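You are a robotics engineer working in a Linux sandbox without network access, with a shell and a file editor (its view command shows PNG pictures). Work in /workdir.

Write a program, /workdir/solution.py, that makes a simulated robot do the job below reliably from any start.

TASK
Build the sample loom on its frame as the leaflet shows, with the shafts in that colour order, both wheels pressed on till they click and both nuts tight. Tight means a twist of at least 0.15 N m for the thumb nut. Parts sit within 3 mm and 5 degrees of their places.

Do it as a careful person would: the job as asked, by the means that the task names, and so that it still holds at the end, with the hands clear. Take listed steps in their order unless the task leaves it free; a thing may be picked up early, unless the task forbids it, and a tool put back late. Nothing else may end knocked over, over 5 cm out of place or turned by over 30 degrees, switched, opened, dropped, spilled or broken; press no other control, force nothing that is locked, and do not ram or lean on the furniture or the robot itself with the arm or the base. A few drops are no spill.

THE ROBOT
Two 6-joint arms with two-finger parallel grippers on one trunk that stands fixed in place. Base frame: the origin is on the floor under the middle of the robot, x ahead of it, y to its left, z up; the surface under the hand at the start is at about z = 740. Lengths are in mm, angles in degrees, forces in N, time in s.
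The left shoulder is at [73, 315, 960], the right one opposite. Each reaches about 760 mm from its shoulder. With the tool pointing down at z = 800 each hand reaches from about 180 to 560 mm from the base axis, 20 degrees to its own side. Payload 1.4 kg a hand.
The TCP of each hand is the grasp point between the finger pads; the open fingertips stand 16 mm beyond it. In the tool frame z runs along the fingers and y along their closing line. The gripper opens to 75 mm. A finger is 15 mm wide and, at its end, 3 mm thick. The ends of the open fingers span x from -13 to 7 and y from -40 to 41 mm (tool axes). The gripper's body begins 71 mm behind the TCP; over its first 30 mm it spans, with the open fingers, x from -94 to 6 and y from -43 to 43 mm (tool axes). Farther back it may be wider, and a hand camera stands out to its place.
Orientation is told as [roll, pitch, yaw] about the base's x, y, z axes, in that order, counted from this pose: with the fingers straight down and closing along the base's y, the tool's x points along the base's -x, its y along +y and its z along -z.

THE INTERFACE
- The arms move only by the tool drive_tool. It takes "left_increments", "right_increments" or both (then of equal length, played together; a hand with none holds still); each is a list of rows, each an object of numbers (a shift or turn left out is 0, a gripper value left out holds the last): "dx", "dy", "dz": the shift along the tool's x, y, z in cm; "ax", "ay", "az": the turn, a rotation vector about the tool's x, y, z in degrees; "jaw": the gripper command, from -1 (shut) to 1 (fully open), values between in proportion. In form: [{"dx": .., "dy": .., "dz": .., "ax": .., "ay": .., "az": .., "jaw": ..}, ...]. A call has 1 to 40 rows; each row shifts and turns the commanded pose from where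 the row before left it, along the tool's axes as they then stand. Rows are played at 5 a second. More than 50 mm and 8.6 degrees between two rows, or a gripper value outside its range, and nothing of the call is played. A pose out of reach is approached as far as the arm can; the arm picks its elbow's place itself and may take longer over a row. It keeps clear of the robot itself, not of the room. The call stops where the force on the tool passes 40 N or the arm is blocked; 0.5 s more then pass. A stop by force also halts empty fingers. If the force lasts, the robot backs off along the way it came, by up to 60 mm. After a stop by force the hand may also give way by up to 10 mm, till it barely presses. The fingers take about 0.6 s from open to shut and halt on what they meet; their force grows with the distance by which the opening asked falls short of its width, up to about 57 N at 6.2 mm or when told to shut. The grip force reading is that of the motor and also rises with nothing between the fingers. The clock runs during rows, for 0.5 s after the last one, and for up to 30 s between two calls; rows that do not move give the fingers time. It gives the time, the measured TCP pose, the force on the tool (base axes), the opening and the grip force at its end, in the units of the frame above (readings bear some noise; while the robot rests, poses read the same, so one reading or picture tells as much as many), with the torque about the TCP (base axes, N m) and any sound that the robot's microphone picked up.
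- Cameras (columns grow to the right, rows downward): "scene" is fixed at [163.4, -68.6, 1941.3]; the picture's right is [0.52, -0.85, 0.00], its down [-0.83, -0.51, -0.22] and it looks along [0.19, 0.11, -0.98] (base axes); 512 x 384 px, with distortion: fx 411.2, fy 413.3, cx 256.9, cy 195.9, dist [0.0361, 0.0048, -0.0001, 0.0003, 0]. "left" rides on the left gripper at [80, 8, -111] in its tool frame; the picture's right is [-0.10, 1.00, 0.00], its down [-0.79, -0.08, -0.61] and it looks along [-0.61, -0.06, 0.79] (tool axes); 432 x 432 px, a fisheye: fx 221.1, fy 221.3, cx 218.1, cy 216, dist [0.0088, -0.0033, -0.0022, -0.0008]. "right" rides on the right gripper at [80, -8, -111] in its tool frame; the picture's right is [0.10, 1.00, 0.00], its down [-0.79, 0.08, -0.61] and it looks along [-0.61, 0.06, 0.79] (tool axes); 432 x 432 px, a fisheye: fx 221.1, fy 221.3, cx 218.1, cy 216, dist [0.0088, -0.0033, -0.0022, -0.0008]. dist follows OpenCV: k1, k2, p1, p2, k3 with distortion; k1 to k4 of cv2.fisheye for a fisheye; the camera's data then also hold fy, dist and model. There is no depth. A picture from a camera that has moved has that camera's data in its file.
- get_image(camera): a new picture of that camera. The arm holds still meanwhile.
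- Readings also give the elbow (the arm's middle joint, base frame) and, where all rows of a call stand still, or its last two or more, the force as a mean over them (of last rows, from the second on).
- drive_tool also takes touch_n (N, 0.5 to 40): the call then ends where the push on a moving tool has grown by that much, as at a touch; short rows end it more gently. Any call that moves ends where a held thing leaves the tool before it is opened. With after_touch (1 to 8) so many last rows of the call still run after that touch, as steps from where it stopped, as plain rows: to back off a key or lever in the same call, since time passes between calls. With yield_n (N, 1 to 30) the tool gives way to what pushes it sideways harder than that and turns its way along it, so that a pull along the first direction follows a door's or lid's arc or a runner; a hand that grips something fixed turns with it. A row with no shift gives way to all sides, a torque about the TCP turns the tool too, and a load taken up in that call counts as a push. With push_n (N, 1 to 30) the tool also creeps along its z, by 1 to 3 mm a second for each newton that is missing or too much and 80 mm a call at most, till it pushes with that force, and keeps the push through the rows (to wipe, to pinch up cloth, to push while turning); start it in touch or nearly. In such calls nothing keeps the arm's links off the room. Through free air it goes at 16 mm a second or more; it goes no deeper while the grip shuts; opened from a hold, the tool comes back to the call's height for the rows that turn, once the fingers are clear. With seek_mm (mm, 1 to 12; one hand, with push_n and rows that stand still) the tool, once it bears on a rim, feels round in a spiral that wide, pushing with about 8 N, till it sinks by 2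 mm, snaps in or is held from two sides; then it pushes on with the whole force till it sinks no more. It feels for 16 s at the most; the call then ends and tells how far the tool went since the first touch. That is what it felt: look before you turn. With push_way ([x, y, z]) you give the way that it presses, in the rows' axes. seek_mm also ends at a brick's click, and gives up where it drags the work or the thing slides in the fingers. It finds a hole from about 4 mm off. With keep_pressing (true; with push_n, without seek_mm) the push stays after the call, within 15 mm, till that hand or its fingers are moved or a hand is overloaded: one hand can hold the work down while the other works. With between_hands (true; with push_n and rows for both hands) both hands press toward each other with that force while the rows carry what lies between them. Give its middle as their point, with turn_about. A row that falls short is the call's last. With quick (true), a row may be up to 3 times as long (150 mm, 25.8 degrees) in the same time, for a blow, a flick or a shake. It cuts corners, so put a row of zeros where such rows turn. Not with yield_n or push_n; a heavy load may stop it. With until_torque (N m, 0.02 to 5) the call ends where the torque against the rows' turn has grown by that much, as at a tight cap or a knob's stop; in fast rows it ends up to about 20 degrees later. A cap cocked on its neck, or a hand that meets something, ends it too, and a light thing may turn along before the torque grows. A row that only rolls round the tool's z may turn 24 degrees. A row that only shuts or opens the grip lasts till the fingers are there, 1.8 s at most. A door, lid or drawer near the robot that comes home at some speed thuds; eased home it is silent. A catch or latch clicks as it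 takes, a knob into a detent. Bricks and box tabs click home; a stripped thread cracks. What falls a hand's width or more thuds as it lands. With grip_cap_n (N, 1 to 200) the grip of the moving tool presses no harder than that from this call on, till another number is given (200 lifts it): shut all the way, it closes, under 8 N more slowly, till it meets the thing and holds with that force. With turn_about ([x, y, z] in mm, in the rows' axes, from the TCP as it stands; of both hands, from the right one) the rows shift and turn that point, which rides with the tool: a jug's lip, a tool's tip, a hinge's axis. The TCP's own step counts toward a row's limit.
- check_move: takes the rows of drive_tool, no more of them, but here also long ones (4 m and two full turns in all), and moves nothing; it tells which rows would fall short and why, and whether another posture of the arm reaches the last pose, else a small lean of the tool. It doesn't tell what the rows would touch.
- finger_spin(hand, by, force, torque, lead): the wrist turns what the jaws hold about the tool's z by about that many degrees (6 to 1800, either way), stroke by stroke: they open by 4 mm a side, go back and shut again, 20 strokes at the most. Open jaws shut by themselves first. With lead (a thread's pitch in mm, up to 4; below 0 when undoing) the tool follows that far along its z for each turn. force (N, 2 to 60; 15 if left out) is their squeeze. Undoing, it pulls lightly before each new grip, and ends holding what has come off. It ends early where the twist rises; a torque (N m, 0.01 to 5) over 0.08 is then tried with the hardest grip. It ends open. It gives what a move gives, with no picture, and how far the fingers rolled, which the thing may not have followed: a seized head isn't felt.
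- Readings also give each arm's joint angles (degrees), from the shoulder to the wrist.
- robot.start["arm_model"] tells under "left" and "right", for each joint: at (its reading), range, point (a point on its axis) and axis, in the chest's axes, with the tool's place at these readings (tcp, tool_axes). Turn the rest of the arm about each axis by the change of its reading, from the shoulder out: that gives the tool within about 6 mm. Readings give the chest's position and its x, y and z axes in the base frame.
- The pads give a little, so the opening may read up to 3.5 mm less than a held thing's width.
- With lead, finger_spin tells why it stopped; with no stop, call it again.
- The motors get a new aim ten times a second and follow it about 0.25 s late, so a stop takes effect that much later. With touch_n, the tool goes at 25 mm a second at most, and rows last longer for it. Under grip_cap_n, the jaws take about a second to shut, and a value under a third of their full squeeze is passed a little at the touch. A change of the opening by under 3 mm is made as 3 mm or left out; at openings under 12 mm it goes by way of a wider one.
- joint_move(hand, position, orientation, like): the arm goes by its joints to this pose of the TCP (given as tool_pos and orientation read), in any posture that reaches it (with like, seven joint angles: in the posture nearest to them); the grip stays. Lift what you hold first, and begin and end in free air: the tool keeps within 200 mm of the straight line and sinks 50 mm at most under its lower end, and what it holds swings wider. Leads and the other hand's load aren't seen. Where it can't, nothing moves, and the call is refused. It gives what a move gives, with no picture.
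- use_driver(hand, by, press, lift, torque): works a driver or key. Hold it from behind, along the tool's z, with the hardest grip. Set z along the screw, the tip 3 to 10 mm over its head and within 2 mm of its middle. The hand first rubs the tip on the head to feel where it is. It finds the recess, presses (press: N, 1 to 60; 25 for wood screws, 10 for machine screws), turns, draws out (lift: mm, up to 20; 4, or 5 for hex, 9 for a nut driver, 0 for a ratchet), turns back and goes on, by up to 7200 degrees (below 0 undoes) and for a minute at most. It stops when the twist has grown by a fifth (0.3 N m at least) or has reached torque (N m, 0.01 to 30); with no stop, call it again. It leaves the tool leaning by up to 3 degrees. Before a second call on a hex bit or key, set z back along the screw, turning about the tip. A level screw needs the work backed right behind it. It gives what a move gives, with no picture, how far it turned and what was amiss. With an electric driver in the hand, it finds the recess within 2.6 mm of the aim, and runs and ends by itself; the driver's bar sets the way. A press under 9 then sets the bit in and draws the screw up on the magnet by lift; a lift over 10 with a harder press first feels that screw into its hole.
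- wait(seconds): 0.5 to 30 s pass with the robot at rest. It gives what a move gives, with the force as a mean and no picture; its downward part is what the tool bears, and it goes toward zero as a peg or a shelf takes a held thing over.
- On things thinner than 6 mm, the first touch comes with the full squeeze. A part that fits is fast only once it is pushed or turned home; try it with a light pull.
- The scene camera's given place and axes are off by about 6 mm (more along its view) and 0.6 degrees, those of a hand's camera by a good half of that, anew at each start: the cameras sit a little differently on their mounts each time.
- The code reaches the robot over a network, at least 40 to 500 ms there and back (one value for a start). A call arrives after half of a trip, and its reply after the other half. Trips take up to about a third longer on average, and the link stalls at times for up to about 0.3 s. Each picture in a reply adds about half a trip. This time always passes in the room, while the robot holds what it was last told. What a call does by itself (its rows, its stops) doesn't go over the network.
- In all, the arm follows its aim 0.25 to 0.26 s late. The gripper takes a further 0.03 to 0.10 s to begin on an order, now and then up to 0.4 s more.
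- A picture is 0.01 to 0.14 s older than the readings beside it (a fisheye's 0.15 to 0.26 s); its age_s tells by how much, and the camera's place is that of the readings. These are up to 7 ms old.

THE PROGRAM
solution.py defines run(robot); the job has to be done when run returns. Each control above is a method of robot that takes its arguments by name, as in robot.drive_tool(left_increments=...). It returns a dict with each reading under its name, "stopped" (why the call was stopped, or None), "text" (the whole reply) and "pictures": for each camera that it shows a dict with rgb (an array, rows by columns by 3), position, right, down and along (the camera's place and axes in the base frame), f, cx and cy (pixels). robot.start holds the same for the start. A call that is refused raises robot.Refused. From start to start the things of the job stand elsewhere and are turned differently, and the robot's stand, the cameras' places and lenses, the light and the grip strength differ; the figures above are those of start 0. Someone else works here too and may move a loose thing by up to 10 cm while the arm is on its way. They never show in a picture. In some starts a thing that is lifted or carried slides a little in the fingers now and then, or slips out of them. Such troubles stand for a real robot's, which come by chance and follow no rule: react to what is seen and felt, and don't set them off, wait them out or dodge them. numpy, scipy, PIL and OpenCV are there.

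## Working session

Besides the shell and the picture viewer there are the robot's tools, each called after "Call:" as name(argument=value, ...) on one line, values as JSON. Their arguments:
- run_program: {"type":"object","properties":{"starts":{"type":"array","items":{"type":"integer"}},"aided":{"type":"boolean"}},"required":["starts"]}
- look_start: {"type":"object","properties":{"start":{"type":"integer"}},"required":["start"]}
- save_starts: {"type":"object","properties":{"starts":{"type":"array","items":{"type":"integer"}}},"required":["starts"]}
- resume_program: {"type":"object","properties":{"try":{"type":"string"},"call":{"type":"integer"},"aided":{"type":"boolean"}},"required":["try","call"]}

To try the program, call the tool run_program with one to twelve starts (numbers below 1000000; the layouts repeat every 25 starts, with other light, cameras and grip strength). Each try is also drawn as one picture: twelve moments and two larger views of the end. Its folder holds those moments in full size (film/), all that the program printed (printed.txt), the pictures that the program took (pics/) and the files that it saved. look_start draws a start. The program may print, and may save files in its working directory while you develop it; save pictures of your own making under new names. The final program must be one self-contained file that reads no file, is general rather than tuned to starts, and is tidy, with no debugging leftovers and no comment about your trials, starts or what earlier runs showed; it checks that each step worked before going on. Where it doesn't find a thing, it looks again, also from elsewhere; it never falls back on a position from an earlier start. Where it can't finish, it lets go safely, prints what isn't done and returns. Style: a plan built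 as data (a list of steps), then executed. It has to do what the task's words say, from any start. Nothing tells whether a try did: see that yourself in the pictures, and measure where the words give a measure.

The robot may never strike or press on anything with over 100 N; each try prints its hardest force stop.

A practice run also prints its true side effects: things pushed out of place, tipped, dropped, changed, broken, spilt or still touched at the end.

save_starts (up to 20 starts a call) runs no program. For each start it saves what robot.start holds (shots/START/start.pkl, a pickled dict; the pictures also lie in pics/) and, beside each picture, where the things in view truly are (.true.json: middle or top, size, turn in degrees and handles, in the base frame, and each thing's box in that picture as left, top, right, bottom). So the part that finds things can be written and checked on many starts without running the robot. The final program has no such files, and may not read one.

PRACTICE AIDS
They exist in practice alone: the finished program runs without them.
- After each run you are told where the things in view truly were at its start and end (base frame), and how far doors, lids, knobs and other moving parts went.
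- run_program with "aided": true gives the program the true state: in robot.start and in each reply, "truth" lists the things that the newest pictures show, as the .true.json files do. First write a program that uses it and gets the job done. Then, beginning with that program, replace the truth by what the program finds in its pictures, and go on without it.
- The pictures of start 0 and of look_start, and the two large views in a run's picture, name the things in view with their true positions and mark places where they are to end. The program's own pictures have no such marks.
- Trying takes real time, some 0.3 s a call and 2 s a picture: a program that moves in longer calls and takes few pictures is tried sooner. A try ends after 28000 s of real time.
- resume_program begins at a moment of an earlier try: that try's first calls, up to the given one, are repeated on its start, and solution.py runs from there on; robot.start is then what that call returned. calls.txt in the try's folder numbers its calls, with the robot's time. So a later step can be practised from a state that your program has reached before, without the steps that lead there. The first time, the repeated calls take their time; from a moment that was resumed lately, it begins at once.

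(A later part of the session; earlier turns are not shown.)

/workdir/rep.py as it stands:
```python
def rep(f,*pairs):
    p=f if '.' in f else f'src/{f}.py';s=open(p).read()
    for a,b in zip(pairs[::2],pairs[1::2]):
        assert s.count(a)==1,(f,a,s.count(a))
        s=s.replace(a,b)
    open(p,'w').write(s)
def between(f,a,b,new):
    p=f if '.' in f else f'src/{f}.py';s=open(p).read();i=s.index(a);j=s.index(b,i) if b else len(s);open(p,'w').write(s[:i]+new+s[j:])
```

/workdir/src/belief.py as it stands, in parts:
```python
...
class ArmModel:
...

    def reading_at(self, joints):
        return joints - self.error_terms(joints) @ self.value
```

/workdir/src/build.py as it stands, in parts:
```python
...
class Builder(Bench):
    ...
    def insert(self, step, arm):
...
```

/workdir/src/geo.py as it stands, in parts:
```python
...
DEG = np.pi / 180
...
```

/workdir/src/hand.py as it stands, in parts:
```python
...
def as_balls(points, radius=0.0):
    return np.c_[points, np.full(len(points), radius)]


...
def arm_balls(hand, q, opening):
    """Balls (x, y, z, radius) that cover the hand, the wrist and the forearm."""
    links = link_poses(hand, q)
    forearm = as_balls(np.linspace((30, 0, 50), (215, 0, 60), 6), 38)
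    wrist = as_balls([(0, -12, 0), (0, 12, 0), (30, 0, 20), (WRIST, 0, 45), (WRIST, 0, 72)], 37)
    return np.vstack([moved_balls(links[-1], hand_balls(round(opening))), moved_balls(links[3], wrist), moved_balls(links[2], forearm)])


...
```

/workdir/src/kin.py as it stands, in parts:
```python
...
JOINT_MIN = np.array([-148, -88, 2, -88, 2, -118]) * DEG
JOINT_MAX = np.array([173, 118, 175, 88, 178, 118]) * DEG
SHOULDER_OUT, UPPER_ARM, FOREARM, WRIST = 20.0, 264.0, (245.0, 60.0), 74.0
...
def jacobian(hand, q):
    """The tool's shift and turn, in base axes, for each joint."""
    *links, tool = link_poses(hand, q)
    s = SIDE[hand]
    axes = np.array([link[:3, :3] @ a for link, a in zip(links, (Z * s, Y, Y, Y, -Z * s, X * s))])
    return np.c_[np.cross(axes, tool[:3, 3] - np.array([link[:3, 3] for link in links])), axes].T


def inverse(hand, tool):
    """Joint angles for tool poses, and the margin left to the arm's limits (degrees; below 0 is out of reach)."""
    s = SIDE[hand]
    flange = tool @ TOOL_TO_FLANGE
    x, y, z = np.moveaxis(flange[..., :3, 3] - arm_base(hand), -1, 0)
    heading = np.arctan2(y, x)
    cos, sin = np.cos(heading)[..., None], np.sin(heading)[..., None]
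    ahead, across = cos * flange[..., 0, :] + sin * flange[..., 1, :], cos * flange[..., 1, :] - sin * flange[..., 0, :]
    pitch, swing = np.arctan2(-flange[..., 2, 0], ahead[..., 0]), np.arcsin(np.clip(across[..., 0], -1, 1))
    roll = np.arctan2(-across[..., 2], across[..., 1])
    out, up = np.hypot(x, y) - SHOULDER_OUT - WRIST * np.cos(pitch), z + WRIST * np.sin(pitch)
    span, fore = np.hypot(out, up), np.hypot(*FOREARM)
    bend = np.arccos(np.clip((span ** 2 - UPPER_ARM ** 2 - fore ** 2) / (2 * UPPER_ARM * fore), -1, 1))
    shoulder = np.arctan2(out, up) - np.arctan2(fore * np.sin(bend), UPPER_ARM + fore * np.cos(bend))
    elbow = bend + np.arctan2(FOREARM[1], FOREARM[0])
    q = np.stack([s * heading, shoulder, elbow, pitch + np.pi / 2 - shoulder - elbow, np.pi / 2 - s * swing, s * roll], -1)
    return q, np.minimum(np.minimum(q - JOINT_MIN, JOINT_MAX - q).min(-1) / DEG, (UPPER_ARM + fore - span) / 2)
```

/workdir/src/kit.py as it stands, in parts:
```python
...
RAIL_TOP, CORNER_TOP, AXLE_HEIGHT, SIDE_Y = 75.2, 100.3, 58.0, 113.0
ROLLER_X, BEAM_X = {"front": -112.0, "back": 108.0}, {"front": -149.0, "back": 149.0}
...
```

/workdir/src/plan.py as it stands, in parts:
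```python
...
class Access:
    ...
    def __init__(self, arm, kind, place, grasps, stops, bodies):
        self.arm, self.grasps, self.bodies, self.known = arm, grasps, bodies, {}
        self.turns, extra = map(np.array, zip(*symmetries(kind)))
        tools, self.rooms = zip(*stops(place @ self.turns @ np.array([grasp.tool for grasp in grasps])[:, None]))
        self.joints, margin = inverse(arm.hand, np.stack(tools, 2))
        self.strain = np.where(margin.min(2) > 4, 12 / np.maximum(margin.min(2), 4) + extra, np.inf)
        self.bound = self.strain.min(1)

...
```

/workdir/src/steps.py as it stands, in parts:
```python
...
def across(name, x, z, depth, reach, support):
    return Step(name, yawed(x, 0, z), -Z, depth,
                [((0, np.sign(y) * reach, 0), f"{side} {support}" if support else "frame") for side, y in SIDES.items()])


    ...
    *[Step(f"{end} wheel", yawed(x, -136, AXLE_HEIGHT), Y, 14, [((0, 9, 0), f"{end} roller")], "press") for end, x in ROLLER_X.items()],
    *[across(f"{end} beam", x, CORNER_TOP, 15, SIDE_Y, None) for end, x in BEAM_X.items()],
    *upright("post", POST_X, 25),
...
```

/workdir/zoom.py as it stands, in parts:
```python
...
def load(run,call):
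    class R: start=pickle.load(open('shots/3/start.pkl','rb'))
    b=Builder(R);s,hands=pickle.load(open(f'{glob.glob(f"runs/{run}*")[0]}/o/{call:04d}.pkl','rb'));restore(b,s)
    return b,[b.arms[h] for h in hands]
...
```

```bash
cd /workdir; cat src/bench.py src/build.py
```

```text
from plan import *

# ---------------------------------------------------------------- the workbench: what is on it, and looking at it
def aimed(position, heading, tilt):
    """A tool pose that leans forward from straight down by tilt, toward a heading (degrees)."""
    return pose(position, rot(Z * heading * DEG) @ rot(-Y * tilt * DEG) @ POINTING_DOWN)


PARKED = {hand: aimed((260, -520 * s, 1080), -35 * s, 25) for hand, s in SIDE.items()}
FIXTURE_AREAS = {"frame": ((300, 570), (-280, 80)), "tray": ((280, 550), (-610, -250)), "rack": ((160, 430), (50, 410))}
SURVEY = [
    ("right", aimed((450, -100, 1010), 20, 18), "frame"), ("right", aimed((470, -430, 990), -10, 15), "tray"),
    ("right", aimed((420, -300, 1010), 55, 35), "frame"), ("right", aimed((420, -280, 1000), -55, 25), "tray"),
    ("right", aimed((330, -450, 1000), 40, 50), None), ("right", aimed((330, -200, 1010), -25, 40), None),
    ("left", aimed((440, 220, 1050), -10, 20), "rack"), ("left", aimed((400, 150, 1070), -70, 30), "frame"),
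    ("left", aimed((440, 180, 1060), 25, 30), "rack"), ("left", aimed((300, 380, 1070), -35, 50), None),
    ("left", aimed((520, 100, 1060), -25, 40), None), ("left", aimed((300, 120, 1080), 15, 40), None)]
IN_HOLDER, LYING_STILL = spread((1.2, 1.5, 0.3), (0.3, 0.5, 0.6)), spread((1.0, 1.0, 0.4), (0.3, 0.3, 0.6))


class Bench:
    def __init__(self, robot):
        self.belief, shapes = Belief(), kit_shapes()
        self.arms = {hand: Arm(self.belief, robot, hand) for hand in SIDE}
        self.arms["left"].other, self.arms["right"].other = self.arms["right"], self.arms["left"]
        self.table = Thing(self.belief, "table", None, None, np.eye(4), spread(0, 0))
        self.table.loosen(spread((0, 0, 4), (0.7, 0.7, 0)), pose((100, 0, TABLE_Z)))
        self.fixtures = {kind: Thing(self.belief, kind, shapes[kind], self.table, np.eye(4), spread(0, 0)) for kind in FIXTURE_AREAS}
        self.parts = {name: Thing(self.belief, kind, shapes[kind], self.fixtures[fixture], place, IN_HOLDER)
                      for name, (kind, fixture, place) in PACKING.items()}
        self.frame, self.scene = self.fixtures["frame"], []

    def bodies(self, *without):
        """All that stands still, as (shape, pose)."""
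        standing = [(t.shape, t.place) for t in self.scene if t not in without and not isinstance(t.parent, Arm)]
        return standing + [(TABLE, self.table.place), (STAND, np.eye(4))] + [(LEAFLET, self.frame.place)] * (self.frame in self.scene)

    def move(self, arm, tool, opening=None):
        """Take an arm to a tool pose through free air, parking the other arm if that is in the way."""
        goal, margin = inverse(arm.hand, tool)
        if margin < 1:
            raise Trouble(f"a pose is out of the {arm.hand} arm's reach")
        widest = None if opening is None else max(opening, arm.opening)
        arm.travel(route(arm, goal, self.bodies(), widest), opening)

    def park(self, arm):
        if arm.miss(PARKED[arm.hand]) > 40:
            self.move(arm, PARKED[arm.hand])

    def snap(self, *arms):
        """New pictures, with all that stands still fitted to them."""
        arms[0].call("wait", seconds=0.5)
        pictures = []
        for arm in arms:
            arm.lens = arm.robot.get_image(camera=arm.hand)["pictures"][arm.hand]
            pictures.append(Picture(arm.lens, functools.partial(hands_mask, arm=arm)))
        return pictures

    def landmarks(self, arm, *without):
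        near = [t for t in self.scene if t.kind in FIXTURE_AREAS or np.linalg.norm(t.place[:3, 3] - arm.camera.place[:3, 3]) < 420]
        return [t for t in near if t not in without and not isinstance(t.parent, Arm)]

    def orient(self, arm, picture, *without):
        """Correct an arm's errors by the things that stand still; a poor fit is tried again with more doubt."""
        before, fits = self.belief.save(), []
        for doubt in (0, 3):
            self.belief.restore(before)
            arm.doubt(doubt)
            fits.append((track(self.belief, picture, arm.camera, self.scene, self.landmarks(arm, *without), 0.3), self.belief.save()))
            if fits[0][0].share > 0.68:
                break
        fit, after = fits[-1] if fits[-1][0].share > max(fits[0][0].share + 0.04, 0.3) else fits[0]
        self.belief.restore(after)
        return fit

    def look(self, arms, part, doubts, axes=np.eye(4)):
        """Fit a part to new pictures, trying each doubt about its pose; tells the share of its edges that was found."""
        pictures = self.snap(*arms)
        for arm, picture in zip(arms, pictures):
            self.orient(arm, picture, part)
        before, best = self.belief.save(), None
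        for wider, doubt in enumerate(doubts):
            part.loosen(doubt, axes)
            fits = sorted(zip(arms, pictures), key=lambda view: -self.in_view(part, *view))
            fits = [track(self.belief, picture, arm.camera, self.scene, [part], 0.3) for arm, picture in fits]
            seen = sum(fit.seen for fit in fits)
            share = sum(fit.seen * fit.share for fit in fits) / (seen + 1)
            if best is None or share > best[0] + 0.08:
                best = share, self.belief.save(), seen, wider
            self.belief.restore(before)
            if share > 0.75:
                break
        self.belief.restore(best[1])
        self.note("look", part, pictures, best)
        return best[0]

    def in_view(self, part, arm, picture):
        bodies = [(t.shape, t.place) for t in self.scene]
        return boldness(visible_edges(picture, arm.camera.place, bodies, [self.scene.index(part)])).sum()

    def note(self, *what):
        pass

    def viewpoint(self, arm, part, points, reference):
        """A tool pose from which a picture will best tell where these points on the part lie on the reference."""
        rng, focus = np.random.default_rng(len(self.belief.cov) + int(arm.reply["time_s"])), apply(part.place, points).mean(0)
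        bodies, other, choices = self.bodies(), balls_of(arm.other), []
        sight = rot(X * 22 * DEG) @ Z
        for _ in range(1500):
            toward = unit(np.r_[rng.normal(size=2), -abs(rng.normal())])
            turn = Rotation.align_vectors([toward, rng.normal(size=3)], [sight, X], [1e6, 1])[0].as_matrix()
            tool = pose(focus - toward * rng.uniform(150, 330), turn) @ inv(arm.camera.value)
            q, margin = inverse(arm.hand, tool)
            if margin > 6 and len(choices) < 22:
                balls = balls_of(arm, q)
                if clearance(balls, bodies) > 24 and gap_between(balls, other, 60) > 55:
                    choices.append((self.doubt_after(arm, q, part, points, reference) + 0.004 * np.abs(q - arm.joints).sum(), tool))
        if not choices:
            raise Trouble(f"found no place for the {arm.hand} arm to look from")
        return min(choices, key=lambda choice: choice[0])[1]

    def doubt_after(self, arm, q, part, points, reference):
        """How unsure (mm) the points would be after a picture from these joint angles."""
        saved, reading = self.belief.save(), arm.q
        arm.q = arm.reading_at(q)
        arm.slacken(0.0)
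        part.loosen(spread(0.7, 0.4))
        picture = Picture(arm.lens, functools.partial(hands_mask, arm=arm))
        edges, _, rows, gain = linearised(self.belief, picture, arm.camera, self.scene, [part, reference])
        weight = boldness(edges) / (EDGE_SIGMA ** 2 * SAMPLES_PER_FACT * 2)
        self.belief.learn(gain, np.eye(rows.shape[1]) + rows.T @ (rows * weight[:, None]))
        link = part.relative_to(reference)[1]
        links = np.vstack([adjoint(pose(-np.array(point, float)))[:3] @ link for point in points])
        doubt = np.sqrt(np.trace(links @ self.belief.cov @ links.T) / len(points))
        self.belief.restore(saved)
        arm.q = reading
        return doubt

    def survey(self):
        """Find the frame, the tray and the rack, and learn the arms' errors from views all round."""
        for arm in self.arms.values():
            arm.jump(arm.q + np.array([0, 0, -4, -6, 0, 0]) * DEG)
        self.park(self.arms["left"])
        stances = [yawed(0, 0, TABLE_Z, a) for a in range(-15, 16, 3)]
        for hand, tool, kind in SURVEY:
            arm = self.arms[hand]
            self.park(arm.other)
            self.move(arm, tool, 75)
            picture, = self.snap(arm)
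            fixture = self.fixtures.get(kind)
            if fixture is not None and fixture not in self.scene:
                group = [fixture] + [t for t in self.parts.values() if t.parent is fixture and t.kind not in ("top", "nut")]
                if search(self.belief, picture, arm.camera, self.scene + group, self.table, fixture, group, stances, FIXTURE_AREAS[kind],
                          spread((20, 20, 0.2), (0.02, 0.02, 6)), 0.45):
                    self.scene += group
                self.note("found", fixture, [picture])
            elif self.scene:
                self.note("survey", self.orient(arm, picture), [picture])
        missing = [kind for kind, fixture in self.fixtures.items() if fixture not in self.scene]
        if missing:
            raise Trouble("did not find the " + " or the ".join(missing))
from steps import *

# ---------------------------------------------------------------- taking parts and fitting them
IN_JAWS, SLID, SLID_FAR = spread((1.2, 0.7, 1.2), (0.8, 2.0, 0.8)), spread((0.5, 0.1, 0.5), (0.15, 0.5, 0.15)), spread((6, 0.5, 6), (1, 9, 1))
STEADY = spread(0.15, 0.1)


class Builder(Bench):
    def hover(self, step):
        """From the seat back to where the part is lined up (room axes)."""
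        clear = 62 if step.part == "castle top" else step.depth + 16
        return -self.frame.place[:3, :3] @ step.way * clear

    def seat(self, step, height=0.0):
        """The part's pose at a height short of its seat, led by where its mates truly are."""
        seat = self.frame.place @ shifted(step.seat, -step.way * height)
        points = apply(seat, [point for point, _ in step.mates])
        led = np.array([point if mate == "frame" else self.lead(mate, point) for point, (_, mate) in zip(points, step.mates)])
        way = self.frame.place[:3, :3] @ step.way
        led -= np.outer((led - points) @ way, way)
        turn = rot(np.cross(unit(points[-1] - points[0]), unit(led[-1] - led[0])))
        return pose(led.mean(0) + turn @ (seat[:3, 3] - points.mean(0)), turn @ seat[:3, :3])

    def lead(self, name, point):
        """Where a point goes that belongs to a fitted part, given how that part truly sits."""
        nominal = self.frame.place @ SEATS[name]
        return apply(self.parts[name].place @ self.nearest_turn(self.parts[name], nominal) @ inv(nominal), point)

    @staticmethod
    def nearest_turn(part, place):
        """The symmetry of a part that brings it nearest to a pose."""
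        turn = part.place[:3, :3].T @ place[:3, :3]
        if part.kind in ROUND_ABOUT:
            axis = ROUND_ABOUT[part.kind]
            *vector, scalar = Rotation.from_matrix(turn).as_quat()
            return pose(turn=rot(axis * 2 * np.arctan2(axis @ vector, scalar)))
        return max((s for s, _ in symmetries(part.kind)), key=lambda s: np.trace(s[:3, :3].T @ turn))

    def off_seat(self, step):
        """The twist from the seat to the part, in the frame's axes."""
        part, seat = self.parts[step.part], self.frame.place @ step.seat
        return np.kron(np.eye(2), step.seat[:3, :3]) @ offset(seat, part.place @ self.nearest_turn(part, seat))

    def access(self, arm, step, grasps):
        part = self.parts[step.part]
        return Access(arm, part.kind, self.seat(step), grasps, functools.partial(placing_stops, self.hover(step)), self.bodies(part))

    def chain(self, step):
        """The holds, in order, that take a part from where it is to its seat."""
        part = self.parts[step.part]
        grasps, bodies, direct = grasps_on(part.kind, part.shape), self.bodies(part), []
        placing = [self.access(arm, step, grasps) for arm in self.arms.values()]
        if isinstance(part.parent, Arm):
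            firsts = [Hold(0.0, part.parent, part.parent.grasp._replace(tool=inv(part.value)))]
            if self.access(part.parent, step, [firsts[0].grasp]).holds(0):
                return firsts
        else:
            picking = [Access(arm, part.kind, part.place, grasps, picking_stops, bodies) for arm in self.arms.values()]
            direct = sorted((hold for pair in zip(picking, placing) for hold in direct_hold(*pair)), key=lambda hold: hold.cost)[:1]
            if direct and direct[0].cost < PASS_COST + 2:
                return direct
            firsts = [hold for access in picking for hold in access.holds(1)]
        chains = [direct, relay(part, firsts, [hold for access in placing for hold in access.holds(2)], bodies)]
        if not any(chains):
            raise Trouble("found no way to hold it that reaches its place")
        return min(filter(None, chains), key=lambda chain: sum(hold.cost + PASS_COST for hold in chain))

    def check_grip(self, arm):
        if arm.opening < arm.grasp.width - 5 or arm.opening > arm.grasp.width + 3:
            part, arm.load = arm.load, None
            part.put(self.table, inv(self.table.place) @ part.place, spread(5, 5))
            raise Trouble(f"the {arm.hand} hand does not hold it (opening {arm.opening:.0f} mm)")

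    def look_held(self, arm, *helpers, doubt=SLID):
        self.check_grip(arm)
        return self.look([arm, *helpers], arm.load, [doubt, SLID_FAR], inv(arm.load.value))

    def close_on(self, part, hold):
        """From in front of a part: look, go in and shut the jaws on it."""
        arm, grasp = hold.arm, hold.grasp
        for distance, doubts in ((18, [spread(1, 1), spread(4, 3)]), (0, [STEADY, spread(3, 3)])):
            if self.look([arm], part, doubts) < 0.4:
                raise Trouble("it is not where it was")
            arm.glide(backed(part.place @ grasp.tool, distance))
        for _ in range(3):
            if arm.miss(part.place @ grasp.tool) > 2.5:
                arm.calm(part.place @ grasp.tool)
        self.note("closing", offset(part.place @ grasp.tool, arm.place) / spread(1, 1))
        arm.set_jaws(0)
        slip = offset(grasp.tool, inv(part.place) @ arm.place) * (1, 0, 1, 0, 1, 0)
        return nudged(grasp.tool, slip)

    def attach(self, part, hold, tool):
        part.put(hold.arm, inv(tool), IN_JAWS, tool)
        hold.arm.load, hold.arm.grasp = part, hold.grasp
        self.check_grip(hold.arm)

    def pick(self, part, hold):
        arm = hold.arm
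        self.park(arm.other)
        self.move(arm, backed(part.place @ hold.grasp.tool), min(hold.grasp.width + JAW_ROOM, 75))
        self.attach(part, hold, self.close_on(part, hold))
        up, skin = self.table.place[:3, 2], apply(part.place, part.shape.skin)
        rise = next((h for h in np.arange(LIFT, 180, 10) if clearance(as_balls(skin + up * h), self.bodies(), 7) > 6), LIFT)
        arm.glide(shifted(arm.place, up * rise))
        self.look_held(arm)

    def let_go(self, arm):
        arm.set_jaws(min(arm.grasp.width + RELEASE_ROOM, 75))
        arm.load = None

    def pass_over(self, part, giver, taker):
        place = meeting_place(giver, taker, part.shape, self.bodies())
        if place is None:
            raise Trouble("found no place to pass it from hand to hand")
        self.park(taker.arm)
        self.move(giver.arm, place @ giver.grasp.tool)
        self.look_held(giver.arm)
        self.move(taker.arm, backed(part.place @ taker.grasp.tool), min(taker.grasp.width + JAW_ROOM, 75))
        self.look_held(giver.arm, taker.arm)
        tool = self.close_on(part, taker)
        if abs(taker.arm.opening - taker.grasp.width) > 5:
            raise Trouble("the second hand missed it")
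        self.let_go(giver.arm)
        self.attach(part, taker, tool)
        giver.arm.glide(backed(giver.arm.place))
        self.look_held(taker.arm, giver.arm)

    def fetch(self, step):
        """Get the part into the hand that will fit it."""
        part = self.parts[step.part]
        for _ in range(6):
            chain = self.chain(step)
            self.note("chain", chain)
            if not isinstance(part.parent, Arm):
                self.pick(part, chain[0])
            elif len(chain) == 1:
                return chain[0].arm
            else:
                self.pass_over(part, *chain[:2])
        raise Trouble("could not get a hold on it that suits its place")

    def line_up(self, step, arm):
        """Bring the held part in front of its seat, with the other hand's camera on it; gives its tool pose by height."""
        part, helper = arm.load, arm.other
        turn = self.access(arm, step, [arm.grasp._replace(tool=inv(part.value))]).best(0)[1]

        def tool_at(height):
            return self.seat(step, height) @ turn @ inv(part.value)

        self.park(helper)
        self.move(arm, tool_at(np.linalg.norm(self.hover(step)) + 10))
        self.look_held(arm)
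        arm.glide(tool_at(step.depth + 9))
        mate = self.parts.get(step.mates[0][1], self.frame)
        self.move(helper, self.viewpoint(helper, part, [point for point, _ in step.mates], self.frame), 75)
        self.look_held(arm, helper)
        return tool_at

    def misses(self, step):
        """For each mating point: how far it is beside its way in, and how far short of its seat (frame axes)."""
        part = self.parts[step.part]
        points, seat = [point for point, _ in step.mates], self.seat(step)
        now = apply(part.place @ self.nearest_turn(part, seat), points)
        heights = (apply(seat, points) - now) @ self.frame.place[:3, :3] @ step.way
        wanted = apply(self.seat(step, np.clip(heights.mean(), 0, step.depth)), points)
        aside = (now - wanted) @ self.frame.place[:3, :3]
        return aside - np.outer(aside @ step.way, step.way), heights

    def wiggle(self, arm, tool, rows, size):
        """Go straight to a tool pose, shaking the joints a little so that the part can find its way."""
        path = arm.straight(tool, 1.0)
        path = path[np.linspace(0, len(path) - 1, rows).astype(int)]
        phase = np.arange(rows)[:, None] * np.array([2.0, 2.6, 2.6, 2.6, 2.0, 1.7]) + (0, 0, 1.5, 3, 1, 0)
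        arm.play(list(path + arm.droop + size * FRICTION_LAG * np.sin(phase)) + [path[-1] + arm.droop])

    def insert(self, step, arm):
        tool_at = self.line_up(step, arm)
        for attempt in range(8):
            for _ in range(4):
                arm.calm(tool_at(step.depth + 3))
                self.look_held(arm, arm.other, doubt=STEADY)
                aside, heights = self.misses(step)
                self.note("aligned", aside, heights)
                if np.abs(aside).max() < 0.7:
                    break
            self.wiggle(arm, tool_at(max(step.depth - 10, -4)), 24, 1.6)
            self.look_held(arm, arm.other)
            aside, heights = self.misses(step)
            self.note("tried", aside, heights)
            if heights.max() < step.depth - 3.5:
                break
            arm.glide(tool_at(step.depth + 4))
        else:
            raise Trouble("it would not go in")
        for attempt in range(6):
            self.wiggle(arm, tool_at(-4 - attempt), int(heights.max() / 4) + 10, 1.4)
            self.look_held(arm, arm.other)
            aside, heights = self.misses(step)
            self.note("down", aside, heights)
            if heights.max() < 1.2:
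                break

    def release(self, step, arm):
        part = arm.load
        arm.calm(arm.place)
        part.put(self.frame, inv(self.frame.place) @ part.place, LYING_STILL)
        self.let_go(arm)
        arm.glide(backed(arm.place, 35))
        self.look([arm, arm.other], part, [STEADY, spread(3, 2)])
        self.note("released", self.off_seat(step) / spread(1, 1))

    def fit(self, step):
        arm = self.fetch(step)
        self.insert(step, arm)
        self.release(step, arm)
```

```bash
cd /workdir; cat devrun.py d1.py d3.py t8.py t9.py mkbuild.py
```

```text
import pickle,os,time,traceback
np.set_printoptions(precision=1,suppress=True,linewidth=200)
class Counted:
    def __init__(self,robot): self.robot=robot;self.n=0;self.start=robot.start;self.Refused=robot.Refused;self.t=0
    def __getattr__(self,k):
        f=getattr(self.robot,k)
        def g(**a):
            self.n+=1;r=f(**a);self.t=r.get('time_s',self.t)
            for line in r['text'].split('\n'):
                if any(w in line.lower() for w in ('sound','heard','click','thud','crack','short')): log('   >>',k,line[:200])
            if r.get('stopped'): log('   >> stopped',k,r['stopped'])
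            return r
        return g
LOGF=open('log.txt','a',buffering=1) if os.path.basename(os.getcwd())!='workdir' else open('/tmp/log.txt','w')
def log(*a): print(*[np.array2string(x,separator=' ').replace('\n','') if isinstance(x,np.ndarray) else (f'{x:.2f}' if isinstance(x,float) else x) for x in a],file=LOGF)
def state_of(b):
    M=b.belief.members;ix=lambda t:None if t is None else M.index(t)
    return dict(belief=b.belief.save(),parents=[ix(getattr(m,'parent',None)) for m in M],scene=[ix(t) for t in b.scene],
      arms={h:dict({k:getattr(a,k) for k in ('q','play_state','opening','command','droop','lens','reply')},load=ix(a.load),grasp=a.grasp and tuple(a.grasp)) for h,a in b.arms.items()})
def restore(b,s):
    M=b.belief.members;b.belief.restore(s['belief']);b.scene=[M[i] for i in s['scene']]
    for m,p in zip(M,s['parents']):
        if hasattr(m,'parent'): m.parent=None if p is None else M[p]
    for h,a in b.arms.items():
        d=dict(s['arms'][h]);d['load']=None if d['load'] is None else M[d['load']];d['grasp']=d['grasp'] and Grasp(*d['grasp']);a.__dict__.update(d)
def overlay(p,s=2):
    im=cv2.resize(np.ascontiguousarray(p.rgb[:,:,::-1]),None,fx=s,fy=s,interpolation=cv2.INTER_CUBIC)
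    m=cv2.resize((p.room>0).astype(np.uint8),None,fx=s,fy=s,interpolation=cv2.INTER_NEAREST)
    cv2.drawContours(im,cv2.findContours(m,cv2.RETR_LIST,cv2.CHAIN_APPROX_NONE)[0],-1,(255,255,0),1)
    for k,(e,w,d) in enumerate(p.fits[:1]+p.fits[1:][-1:]):
        for q,ww in zip(e['pixel']+e['normal']*d[:,None],w):
            x,y=np.round((q+0.5)*s-0.5).astype(int);im[y:y+1+k,x:x+1+k]=((0,255,0) if k else (255,255,0)) if ww>0.4 else (255,0,255)
    return np.ascontiguousarray(im[:int(320*s)][::-1,::-1])
class Dev(Builder):
    def __init__(self,robot):
        self.R=Counted(robot);super().__init__(self.R);self.t0=time.time();os.makedirs('o',exist_ok=True)
    def snap(self,*arms):
        P=super().snap(*arms)
        pickle.dump((state_of(self),[a.hand for a in arms]),open(f'o/{self.R.n:04d}.pkl','wb'))
        return P
    def note(self,tag,*w):
        head=f'{self.R.n:4d} {self.R.t:5.0f}s {tag}'
        if tag in('look','found','survey'):
            cv2.imwrite(f'o/{self.R.n:04d}.jpg',np.hstack([overlay(p) for p in w[1]]),[cv2.IMWRITE_JPEG_QUALITY,88])
            if tag=='look': log(head,w[0].kind,len(w[1]),'share',float(w[2][0]),'seen',int(w[2][2]),'WIDE'*w[2][3])
            elif tag=='found': log(head,w[0].kind,float(w[1][0].share),w[0].place[:3,3],rotvec(w[0].place[:3,:3])/DEG)
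            else: log(head,int(w[0].seen),float(w[0].share))
        elif tag=='chain': log(head,*[f'{h.arm.hand} c={h.cost:.1f} p={h.grasp.tool[:3,3].round()} z={h.grasp.tool[:3,2].round(1)} y={h.grasp.tool[:3,1].round(1)} |' for h in w[0]])
        else: log(head,*w)
    def checkpoint(self,name):
        pickle.dump(state_of(self),open(f'cp_{self.R.n}.pkl','wb'));log(f'=== {name} call {self.R.n} t {self.R.t:.0f} real {time.time()-self.t0:.0f}')
    def resume(self,run,call):
        restore(self,pickle.load(open(f'/workdir/runs/{run}/cp_{call}.pkl','rb')));self.R.n=call
STEP={s.part:s for s in PLAN}
def closeups(b,arm,point,toward,n,spreadv=0.6,near=45,seed=0,roomy=14):
    """camera poses close to a point"""
    rng=np.random.default_rng(seed);bodies=b.bodies();other=balls_of(arm.other);found=[]
    for _ in range(9000):
        t=unit(np.array(toward)+spreadv*rng.normal(size=3));sight=rot(X*rng.uniform(15,42)*DEG)@rot(Y*rng.uniform(-25,25)*DEG)@Z
        turn=Rotation.align_vectors([t,rng.normal(size=3)],[sight,X],[1e6,1])[0].as_matrix();d=rng.uniform(near,near+90)
        tool=pose(point-t*d,turn)@inv(arm.camera.value);q,m=inverse(arm.hand,tool)
        if m>5:
            B=balls_of(arm,q)
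            if clearance(B,bodies)>roomy and gap_between(B,other)>25:
                dist=cast([(x.shape,x.place) for x in b.scene if x.parent is not arm],pose(point-t*d),t[None])[0][0]
                if dist>d-16: found.append((d,t,tool))
        if len(found)>150: break
    out=[]
    while found and len(out)<n:
        k=min(range(len(found)),key=lambda i:found[i][0]+(40*np.arccos(min(1,found[i][1]@unit(np.array(toward)))) if not out else 120*max(0,0.9-min(np.linalg.norm(found[i][1]-o[1]) for o in out))))
        out.append(found.pop(k))
    return out
def inspect(b,hand,name,point,toward,n,**k):
    arm=b.arms[hand]
    for d,t,tool in closeups(b,arm,point,toward,n,**k):
        try: b.move(arm,tool)
        except Trouble as e: log(e);continue
        arm.calm(tool);p,=b.snap(arm);f=b.orient(arm,p);b.note('survey',f,[p]);log('   ',name,float(d),t)
def run(robot):
    b=Dev(robot)
    try:
        b.survey();b.checkpoint('survey')
        for a in b.arms.values(): log(a.hand,a.value[:6]/DEG,a.value[6:12]/DEG*10)
        for n in ('front roller',):
            b.fit(STEP[n]);b.checkpoint(n)
    except Exception:
        log(traceback.format_exc())
def run(robot):
    b=Dev(robot)
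    try:
        b.survey();b.checkpoint('survey')
        for a in b.arms.values(): log(a.hand,a.value[:6]/DEG,a.value[6:12]/DEG*10,a.camera.value[:3,3])
        log('table',b.table.place[:3,3],rotvec(b.table.place[:3,:3])/DEG*10,*[f.value[:3,3] for f in b.fixtures.values()])
        L,R=b.arms['left'],b.arms['right'];rng=np.random.default_rng(0)
        for op,views in ((30,[(Y,-30,-50,210),(X,0,-50,200),(-X,0,-50,220),(Y,-44,-170,300),(-X,-44,-170,300),(X,-44,-170,300)]),(10,[(Y,-5,-10,120),(X,0,-10,110),(-X,0,-10,120),(-Z,-10,0,150)])):
          for d,px,pz,dist in views:
            best=None
            for _ in range(6000):
                T=pose(rng.uniform((300,-150,950),(520,50,1150)),Rotation.random(random_state=rng).as_matrix());q,m=inverse('right',T)
                if m<10: continue
                t=T[:3,:3]@d;P=apply(T,(px,0,pz))
                for _ in range(6):
                  turn=Rotation.align_vectors([t,rng.normal(size=3)],[rot(X*25*DEG)@Z,X],[1e6,1])[0].as_matrix()
                  U=pose(P-t*dist,turn)@inv(L.camera.value);u,m2=inverse('left',U)
                  if m2>8 and t[2]<-0.2:
                    A,Bb=balls_of(R,q,op),balls_of(L,u)
                    if gap_between(A,Bb)>20 and clearance(np.vstack([A,Bb]),b.bodies())>25 and (best is None or t[2]<best[0]): best=t[2],T,U
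            if best is None: log('none',d);continue
            b.park(L);b.move(R,best[1],op);b.move(L,best[2]);p,=b.snap(L);b.note('survey',b.orient(L,p),[p]);log('   ',op,d,px,pz)
    except Exception:
        log(traceback.format_exc())
import sys; sys.path.insert(0,'src')
from build import *
import json,time
np.set_printoptions(precision=1,suppress=True)
import pickle
class R: start=pickle.load(open('shots/3/start.pkl','rb'))
def layout(s,yaw=0):
    b=Builder(R)
    T=[t for c in ('scene','left','right') for t in json.load(open(f'shots/{s}/pics/000_{c}.true.json'))['things']]
    c=min([t['centre'] for t in T if t['name']=='cross beam']);r=[t for t in T if t['name']=='reed'][0];tp=[t for t in T if t['name']=='castle top'][0]
    for k,v in dict(tray=yawed(c[0],c[1],740),frame=yawed(c[0]+26,c[1]+330,740,yaw),rack=yawed(*r['centre'][:2],740,r['yaw']+90)).items(): b.fixtures[k].value=v
    if tp['tilt']: b.parts['castle top'].put(b.table,yawed(*tp['centre'][:2],751,tp['yaw']%180-90)@pose(turn=rot(X*4*DEG))if 0 else pose((*tp['centre'][:2],751),rot(Y*4*DEG))@yawed(0,0,0,tp['yaw']%180-90),spread(1,1))
    b.parts['right nut'].value=yawed(345,-50,0)
    b.scene=list(b.fixtures.values())+list(b.parts.values());return b
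if __name__=='__main__':
  for s,yaw in eval(sys.argv[1]):
    b=layout(s,yaw);print('start',s,b.frame.place[:2,3])
    for st in PLAN:
        t=time.time()
        if len(sys.argv)<3 or any(w in st.part for w in sys.argv[2:]):
          try: print('  ',st.part,*[f'{h.arm.hand[0]} c={h.cost:.1f} p={h.grasp.tool[:3,3].round()} z={h.grasp.tool[:3,2].round(1)} |' for h in b.chain(st)],round(time.time()-t))
          except Trouble as e: print('  ',st.part,e,round(time.time()-t))
        b.parts[st.part].put(b.frame,st.seat,spread(1,1))
from t8 import *
for s,yaw,name in eval(sys.argv[1]):
    b=layout(s,yaw);print(s,name)
    for st in PLAN:
        if st.part==name:
            part=b.parts[name];G=grasps_on(part.kind,part.shape);bodies=b.bodies(part);names=[n for t in b.scene if t is not part for n in [t.kind]]+['table','stand','leaflet'];print(len(G),'grasps')
            for what,place,stops in (('pick',part.place,picking_stops),('place',b.seat(st),functools.partial(placing_stops,b.hover(st)))):
              for a in b.arms.values():
                out=[]
                for g in G:
                    for turn,_ in symmetries(part.kind):
                        S=[(t,g.width+o) for t,o in stops(place@turn@g.tool)];Q=[inverse(a.hand,t) for t,_ in S];m=min(x[1] for x in Q)
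                        if m>0:
                            B=np.vstack([arm_balls(a.hand,q,min(o,75)) for (q,_),(_,o) in zip(Q,S)]);c=[clearance(B,[x],9) for x in bodies]
                            out.append((min(min(c)-1.8,m-4),m,min(c),names[np.argmin(c)],turn@g.tool,g.width))
                out.sort(key=lambda o:-o[0]);print('  ',what,a.hand,len(out),sum(o[0]>0 for o in out))
                for o in out[:2]: print(f'       m={o[1]:.0f} c={o[2]:.1f} {o[3]} p={o[4][:3,3].round()} z={o[4][:3,2].round(2)} x={o[4][:3,0].round(1)} w={o[5]}')
        b.parts[st.part].put(b.frame,st.seat,spread(1,1))
import sys,re
out=[]
for i,f in enumerate(sys.argv[1:]):
    s=open(f if '/' in f or f.endswith('.py') else f'src/{f}.py').read()
    s=re.sub(r'^from \w+ import \*\n','',s,flags=re.M)
    out.append(s.strip('\n'))
open('solution.py','w').write('\n\n\n'.join(out)+'\n')
```

View /workdir/start0/pics/000_scene.png

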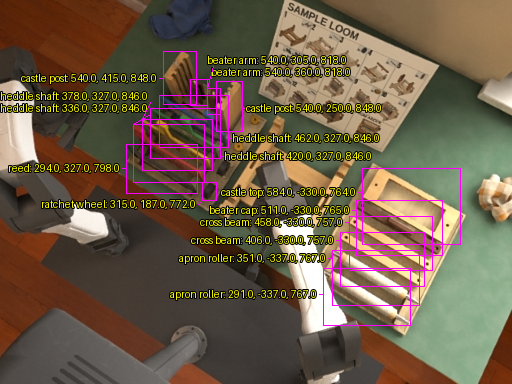

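```bash
cd /workdir; cat runs/016_start0/log.txt | head -40; ls runs runs/016_start0 | head -60; cat zoom.py zoom2.py
```

```text
   6     7s found frame 0.68 [442.   -2.8 739.2] [-0.3  0.4 -2.1]
   9    16s found tray 0.68 [ 402.1 -326.2  738.9] [-0.8  1.3 -2.6]
  12    25s survey 882 0.72
  15    31s survey 663 0.56
  18    37s survey 549 0.62
  21    42s survey 557 0.59
  25    49s found rack 0.81 [301.  331.2 735.6] [-0.3  0.8 -2.6]
  28    64s survey 919 0.72
  31    69s survey 363 0.82
  34    74s survey 703 0.68
  37    79s survey 436 0.66
  40    83s survey 579 0.63
=== survey call 40 t 83 real 120
left [-0.1  0.4 -0.2 -1.9  0.2 -0.1] [ 0.   0.4  0.4  2.4  4.2 -0. ] [  82.9    8.4 -116.7]
right [ 0.   0.5 -0.2 -2.5 -0.9 -1.6] [0.  0.5 0.5 2.6 3.9 0. ] [  77.    -8.3 -110.3]
table [-13.1  -2.9   2. ] [-2.2 10.1 -0. ] [437.2   0.6 739.7] [ 411.9 -329.5  740.2] [298.4 327.7 740.1]
  45    98s survey 288 0.78
    30 [0. 1. 0.] -30 -50
  50   111s survey 393 0.79
    30 [1. 0. 0.] 0 -50
  55   128s survey 560 0.79
    30 [-1. -0. -0.] 0 -50
none [0. 1. 0.]
  60   141s survey 342 0.84
    30 [-1. -0. -0.] -44 -170
  65   161s survey 543 0.75
    30 [1. 0. 0.] -44 -170
  70   177s survey 390 0.81
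    10 [0. 1. 0.] -5 -10
  75   192s survey 328 0.68
    10 [1. 0. 0.] 0 -10
  80   209s survey 619 0.75
    10 [-1. -0. -0.] 0 -10
  85   228s survey 49 0.88
    10 [-0. -0. -1.] -10 0
runs:
003_start3
004_start3
005_start3
006_start3
007_start28
007_start3
008_start3
009_start3
010_start3
011_start0
011_start1
011_start12
011_start19
011_start21
011_start24
011_start5
011_start9
012_start0
013_start0
014_start0
015_start0
016_start0

runs/016_start0:
calls.txt
cp_40.pkl
film
film.png
log.txt
o
pics
printed.txt
solution.py
# usage: zoom.py run call [point in frame axes] ; zoomed crops round points, with model outlines
import sys; sys.path.insert(0,'src')
from build import *
exec(open('devrun.py').read())
import glob
def load(run,call):
    class R: start=pickle.load(open('shots/3/start.pkl','rb'))
    b=Builder(R);s,hands=pickle.load(open(f'{glob.glob(f"runs/{run}*")[0]}/o/{call:04d}.pkl','rb'));restore(b,s)
    return b,[b.arms[h] for h in hands]
def crop(b,arm,point,mm=30,size=420,draw=True,things=None):
    p=Picture(arm.lens);cam=arm.camera.place
    c=apply(inv(cam),point);d=np.linalg.norm(c);z=c/d
    up=cam[:3,:3].T@Z
    if abs(up@z)>0.93: up=cam[:3,:3].T@X
    x=unit(np.cross(z,up));y=np.cross(z,x)
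    g=(np.arange(size)-size/2+0.5)/(size/2)*mm/d
    rays=z+g[None,:,None]*x+g[:,None,None]*y
    px=p.project(rays).astype(np.float32)
    im=cv2.remap(np.ascontiguousarray(p.rgb[:,:,::-1]),px[...,0],px[...,1],cv2.INTER_CUBIC)
    if draw:
        bodies=[(t.shape,t.place) for t in b.scene]
        for k,t in enumerate(b.scene):
            if np.linalg.norm(t.place[:3,3]-point)>330: continue
            rows=t.shape.outline(apply(inv(t.place),cam[:3,3]));P=t.shape.points(rows)
            P=np.vstack([P+s*rows[:,4:7] for s in (-0.8,0,0.8)])
            P=apply(inv(cam)@t.place,P);P=P[(P@z>20)]
            uv=np.c_[P@x,P@y]/(P@z)[:,None]*d/mm*size/2+size/2-0.5
            ok=((uv>0)&(uv<size-1)).all(1);P=P[ok];uv=uv[ok]
            if not len(P): continue
            dist=cast(bodies,cam,unit(P))[0]
            for u,v in np.round(uv[dist>np.linalg.norm(P,axis=1)-1.5]).astype(int): im[v:v+2,u:u+2]=(0,255,0) if isinstance(t.parent,Arm) else (255,255,0) if t.kind in FIXTURE_AREAS else (255,0,255)
    return im
if __name__=='__main__':
    ims=[]
    for call in eval(sys.argv[2]):
        b,arms=load(sys.argv[1],call)
        for a in arms:
            pic=Picture(a.lens,functools.partial(hands_mask,arm=a));b.orient(a,pic)
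        for a in arms:
            for o in b.arms.values():
                if o.load: track(b.belief,Picture(a.lens,functools.partial(hands_mask,arm=a)),a.camera,b.scene,[o.load],0.3)
        for k,pt in eval(sys.argv[3]):
            ims.append(crop(b,arms[k],apply(b.frame.place,pt),*(eval(sys.argv[4]) if len(sys.argv)>4 else ())))
    n=4 if len(ims)>6 or len(ims)==4 else 3
    while len(ims)%n and len(ims)>n: ims.append(ims[0]*0)
    cv2.imwrite('v/a.png',np.vstack([np.hstack(ims[i:i+n]) for i in range(0,len(ims),n)]))
from zoom import *
def thing(b,n): return b.fixtures.get(n) or b.parts[n]
def sheet(run,L,size=400,n=4,draw=True,out='v/a.png'):
    ims=[]
    for call,name,pt,mm,*k in L:
        b,arms=load(run,call);a=arms[k[0] if k else 0];t=thing(b,name);b.scene+=[t]*(t not in b.scene)
        pic=Picture(a.lens,functools.partial(hands_mask,arm=a))
        if not isinstance(t.parent,Arm): b.orient(a,pic)
        t.loosen(spread(0.7,0.3));track(b.belief,pic,a.camera,b.scene,[t],0.1)
        im=crop(b,a,apply(t.place,pt),mm,size,draw);cv2.putText(im,f'{call} {name}',(4,14),0,0.5,(255,255,255),1);ims.append(im)
    while len(ims)%n and len(ims)>n: ims.append(ims[0]*0)
    cv2.imwrite(out,np.vstack([np.hstack(ims[i:i+n]) for i in range(0,len(ims),n)]))
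if __name__=='__main__': sheet(sys.argv[1],eval(sys.argv[2]),*eval(sys.argv[3]) if len(sys.argv)>3 else ())
```

```bash
cd /workdir; cat > /tmp/e.py <<'EOF'
from rep import *
import re
rep('kin','''def inverse(hand, tool):
    """Joint angles for tool poses, and the margin left to the arm's limits (degrees; below 0 is out of reach)."""''',
'''def inverse(hand, tool, offsets):
    """Joint angles for tool poses, and the margin (degrees) left to the limits of joints that read less by the offsets."""''',
'''    return q, np.minimum(np.minimum(q - JOINT_MIN, JOINT_MAX - q).min(-1) / DEG, (UPPER_ARM + fore - span) / 2)''',
'''    return q, np.minimum(np.minimum(q - offsets - JOINT_MIN, JOINT_MAX + offsets - q).min(-1) / DEG, (UPPER_ARM + fore - span) / 2)''')
rep('belief','''    def reading_at(self, joints):''','''    def solve(self, tool):
        return inverse(self.hand, tool, self.value[:6])

    def reading_at(self, joints):''')
for f in ('src/arm.py','src/plan.py','src/bench.py','src/build.py','devrun.py','t9.py'):
    s=open(f).read();s=re.sub(r'inverse\(([\w.]+)\.hand, ?',r'\1.solve(',s);open(f,'w').write(s)
rep('plan','np.where(margin.min(2) > 4, 12 / np.maximum(margin.min(2), 4) + extra','np.where(margin.min(2) > 2.5, 12 / np.maximum(margin.min(2), 2.5) + extra')
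rep('hand','''wrist = as_balls([(0, -12, 0), (0, 12, 0), (30, 0, 20), (WRIST, 0, 45), (WRIST, 0, 72)], 37)''',
'''wrist = np.array([(0, -14, 0, 32), (0, 14, 0, 32), (30, 0, 20, 35), (WRIST, 0, 45, 37), (WRIST, 0, 72, 37)], float)''')
rep('steps','''    *[across(f"{end} beam", x, CORNER_TOP, 15, SIDE_Y, None) for end, x in BEAM_X.items()],''',
'''    *[across(f"{end} beam", BEAM_X[end], CORNER_TOP, 15, SIDE_Y, None) for end in ("back", "front")],''')
EOF
PYTHONPATH=. python3 /tmp/e.py; grep -n "inverse(" src/*.py; timeout 550 python3 t8.py "[(0,0)]"
```

```text
src/belief.py:151:        return inverse(self.hand, tool, self.value[:6])
src/kin.py:39:def inverse(hand, tool, offsets):
start 0 [432.   0.]
   front roller r c=1.8 p=[-0. -3.  5.] z=[ 0.  0. -1.] | 1
   back roller r c=1.6 p=[-0. -3.  5.] z=[ 0.  0. -1.] | 1
   front wheel r c=8.1 p=[ -0. -12.  10.] z=[ 0.   0.5 -0.9] | 15
   back wheel r c=4.1 p=[-0. -8.  6.] z=[ 0.   0.6 -0.8] | 4
   back beam r c=2.7 p=[ 0. 42. 19.] z=[ 0.  0. -1.] | l c=1.7 p=[-5.  2.  9.] z=[1. 0. 0.] | 4
   front beam r c=3.4 p=[ 0. -2. 19.] z=[ 0.  0. -1.] | 0
   left post l c=0.5 p=[ -1.   0. 128.] z=[ 0.6  0.  -0.8] | 1
   right post l c=1.6 p=[  1.   0. 127.] z=[-0.8  0.  -0.6] | 0
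   blue shaft l c=1.6 p=[ 0. 72. 92.] z=[ 0.  -0.2 -1. ] | r c=1.2 p=[ -0. -66. 173.] z=[ 0.9  0.  -0.5] | 2
   green shaft l c=0.7 p=[ -1. -22. 174.] z=[ 0.6  0.  -0.8] | r c=0.7 p=[ 0. 50. 96.] z=[ 0. -1. -0.] | l c=1.2 p=[  1. -22. 174.] z=[1. 0. 0.] | 3
   yellow shaft l c=4.4 p=[ -1.  22. 173.] z=[ 0.8  0.  -0.6] | 1
   red shaft l c=2.2 p=[ -0.  66. 173.] z=[ 0.9  0.  -0.5] | 1
   castle top r c=3.8 p=[  -5. -108.    7.] z=[ 0.8  0.  -0.6] | 1
   left nut l c=6.4 p=[-2.  8. 19.] z=[ 0.1 -0.5 -0.9] | 0
   right nut found no way to hold it that reaches its place 1
   left beater arm l c=0.4 p=[-1.  0. 80.] z=[ 0.6  0.  -0.8] | 0
   right beater arm l c=0.6 p=[ 1.  0. 79.] z=[-0.8  0.  -0.6] | 0
   reed l c=4.7 p=[ 0. -6. 95.] z=[ 0.   0.3 -0.9] | 1
   beater cap r c=4.9 p=[ 0. -7. 38.] z=[ 0.   0.3 -0.9] | 1
```

```bash
cd /workdir; cat > /tmp/k.py <<'EOF'
import sys; sys.path.insert(0,'src')
from build import *
import glob,pickle
np.set_printoptions(precision=2,suppress=True,linewidth=200)
D=[];T=[]
for f in glob.glob('runs/01[1-6]*/o/*.pkl'):
    s,_=pickle.load(open(f,'rb'))
    for h,a in s['arms'].items():
        r=a['reply'];F=r.get(h+'_mean force',r[h+'_wrist_force']);F=r[h+'_wrist_force']
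        tau=jacobian(h,a['q']).T@np.r_[F,np.array(r[h+'_torque'])*1000]/1000
        D.append(a['command']-a['q']);T.append(tau)
D=np.array(D);T=np.array(T);print(len(D))
for j in range(6):
    A=np.c_[D[:,j],np.ones(len(D))];k=np.linalg.lstsq(A,T[:,j],rcond=None)[0];print(j,k,np.std(T[:,j]-A@k),np.std(T[:,j]),np.percentile(D[:,j]/DEG,[5,25,50,75,95]))
print(r['text'])
EOF
python3 /tmp/k.py
```

```text
212
0 [-11.05   0.03] 0.22125044672995342 0.22668778210151064 [-0.48 -0.07 -0.01  0.05  0.29]
1 [-9.16  0.07] 0.37241818585986974 0.3814193115134057 [-0.73 -0.36  0.26  0.5   0.71]
2 [-1.65  0.07] 0.3404874351816601 0.34088523689446487 [-1.   -0.52 -0.16  0.3   0.53]
3 [-3.72  0.04] 0.17852965421901223 0.18528018627935802 [-0.81 -0.55 -0.04  0.38  0.85]
4 [-4.44 -0.02] 0.09262182876533405 0.1028322361225199 [-0.69 -0.46 -0.27  0.33  0.95]
5 [1.6 0. ] 0.04814408461549151 0.05039312401185896 [-0.87 -0.27 -0.06  0.11  0.7 ]
time_s: 276.1
left_tool_pos: [332.7, 145.6, 971.8]
left_orientation: [-45.2, 19.0, 7.5]
left_wrist_force: [0.2, 0.7, 0.3]
left_mean force: [-0.05, -0.14, -0.1]
left_torque: [0.0, 0.0, -0.02]
left_gripper_width: 75.0
left_gripper_force: 0.1
left_joint angles: [4.6, 18.3, 0.0, 101.2, 66.9, 42.1, 17.2]
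left_elbow: [162.7, 291.9, 1211.0]
right_tool_pos: [325.4, -7.6, 834.7]
right_orientation: [-30.1, 3.2, 87.6]
right_wrist_force: [-0.9, -0.6, -1.3]
right_mean force: [0.09, -0.18, -1.28]
right_torque: [-0.04, 0.03, 0.0]
right_gripper_width: 29.1
right_gripper_force: 57.2
right_joint angles: [62.1, 33.2, 0.0, 102.2, 33.3, 118.2, -29.2]
right_elbow: [137.0, -155.1, 1180.9]
chest position: [-0.1, 0.1, 960.1]
chest axes: [[1.0, 0.0, 0.0], [0.0, 1.0, 0.0], [0.0, 0.0, 1.0]]
```

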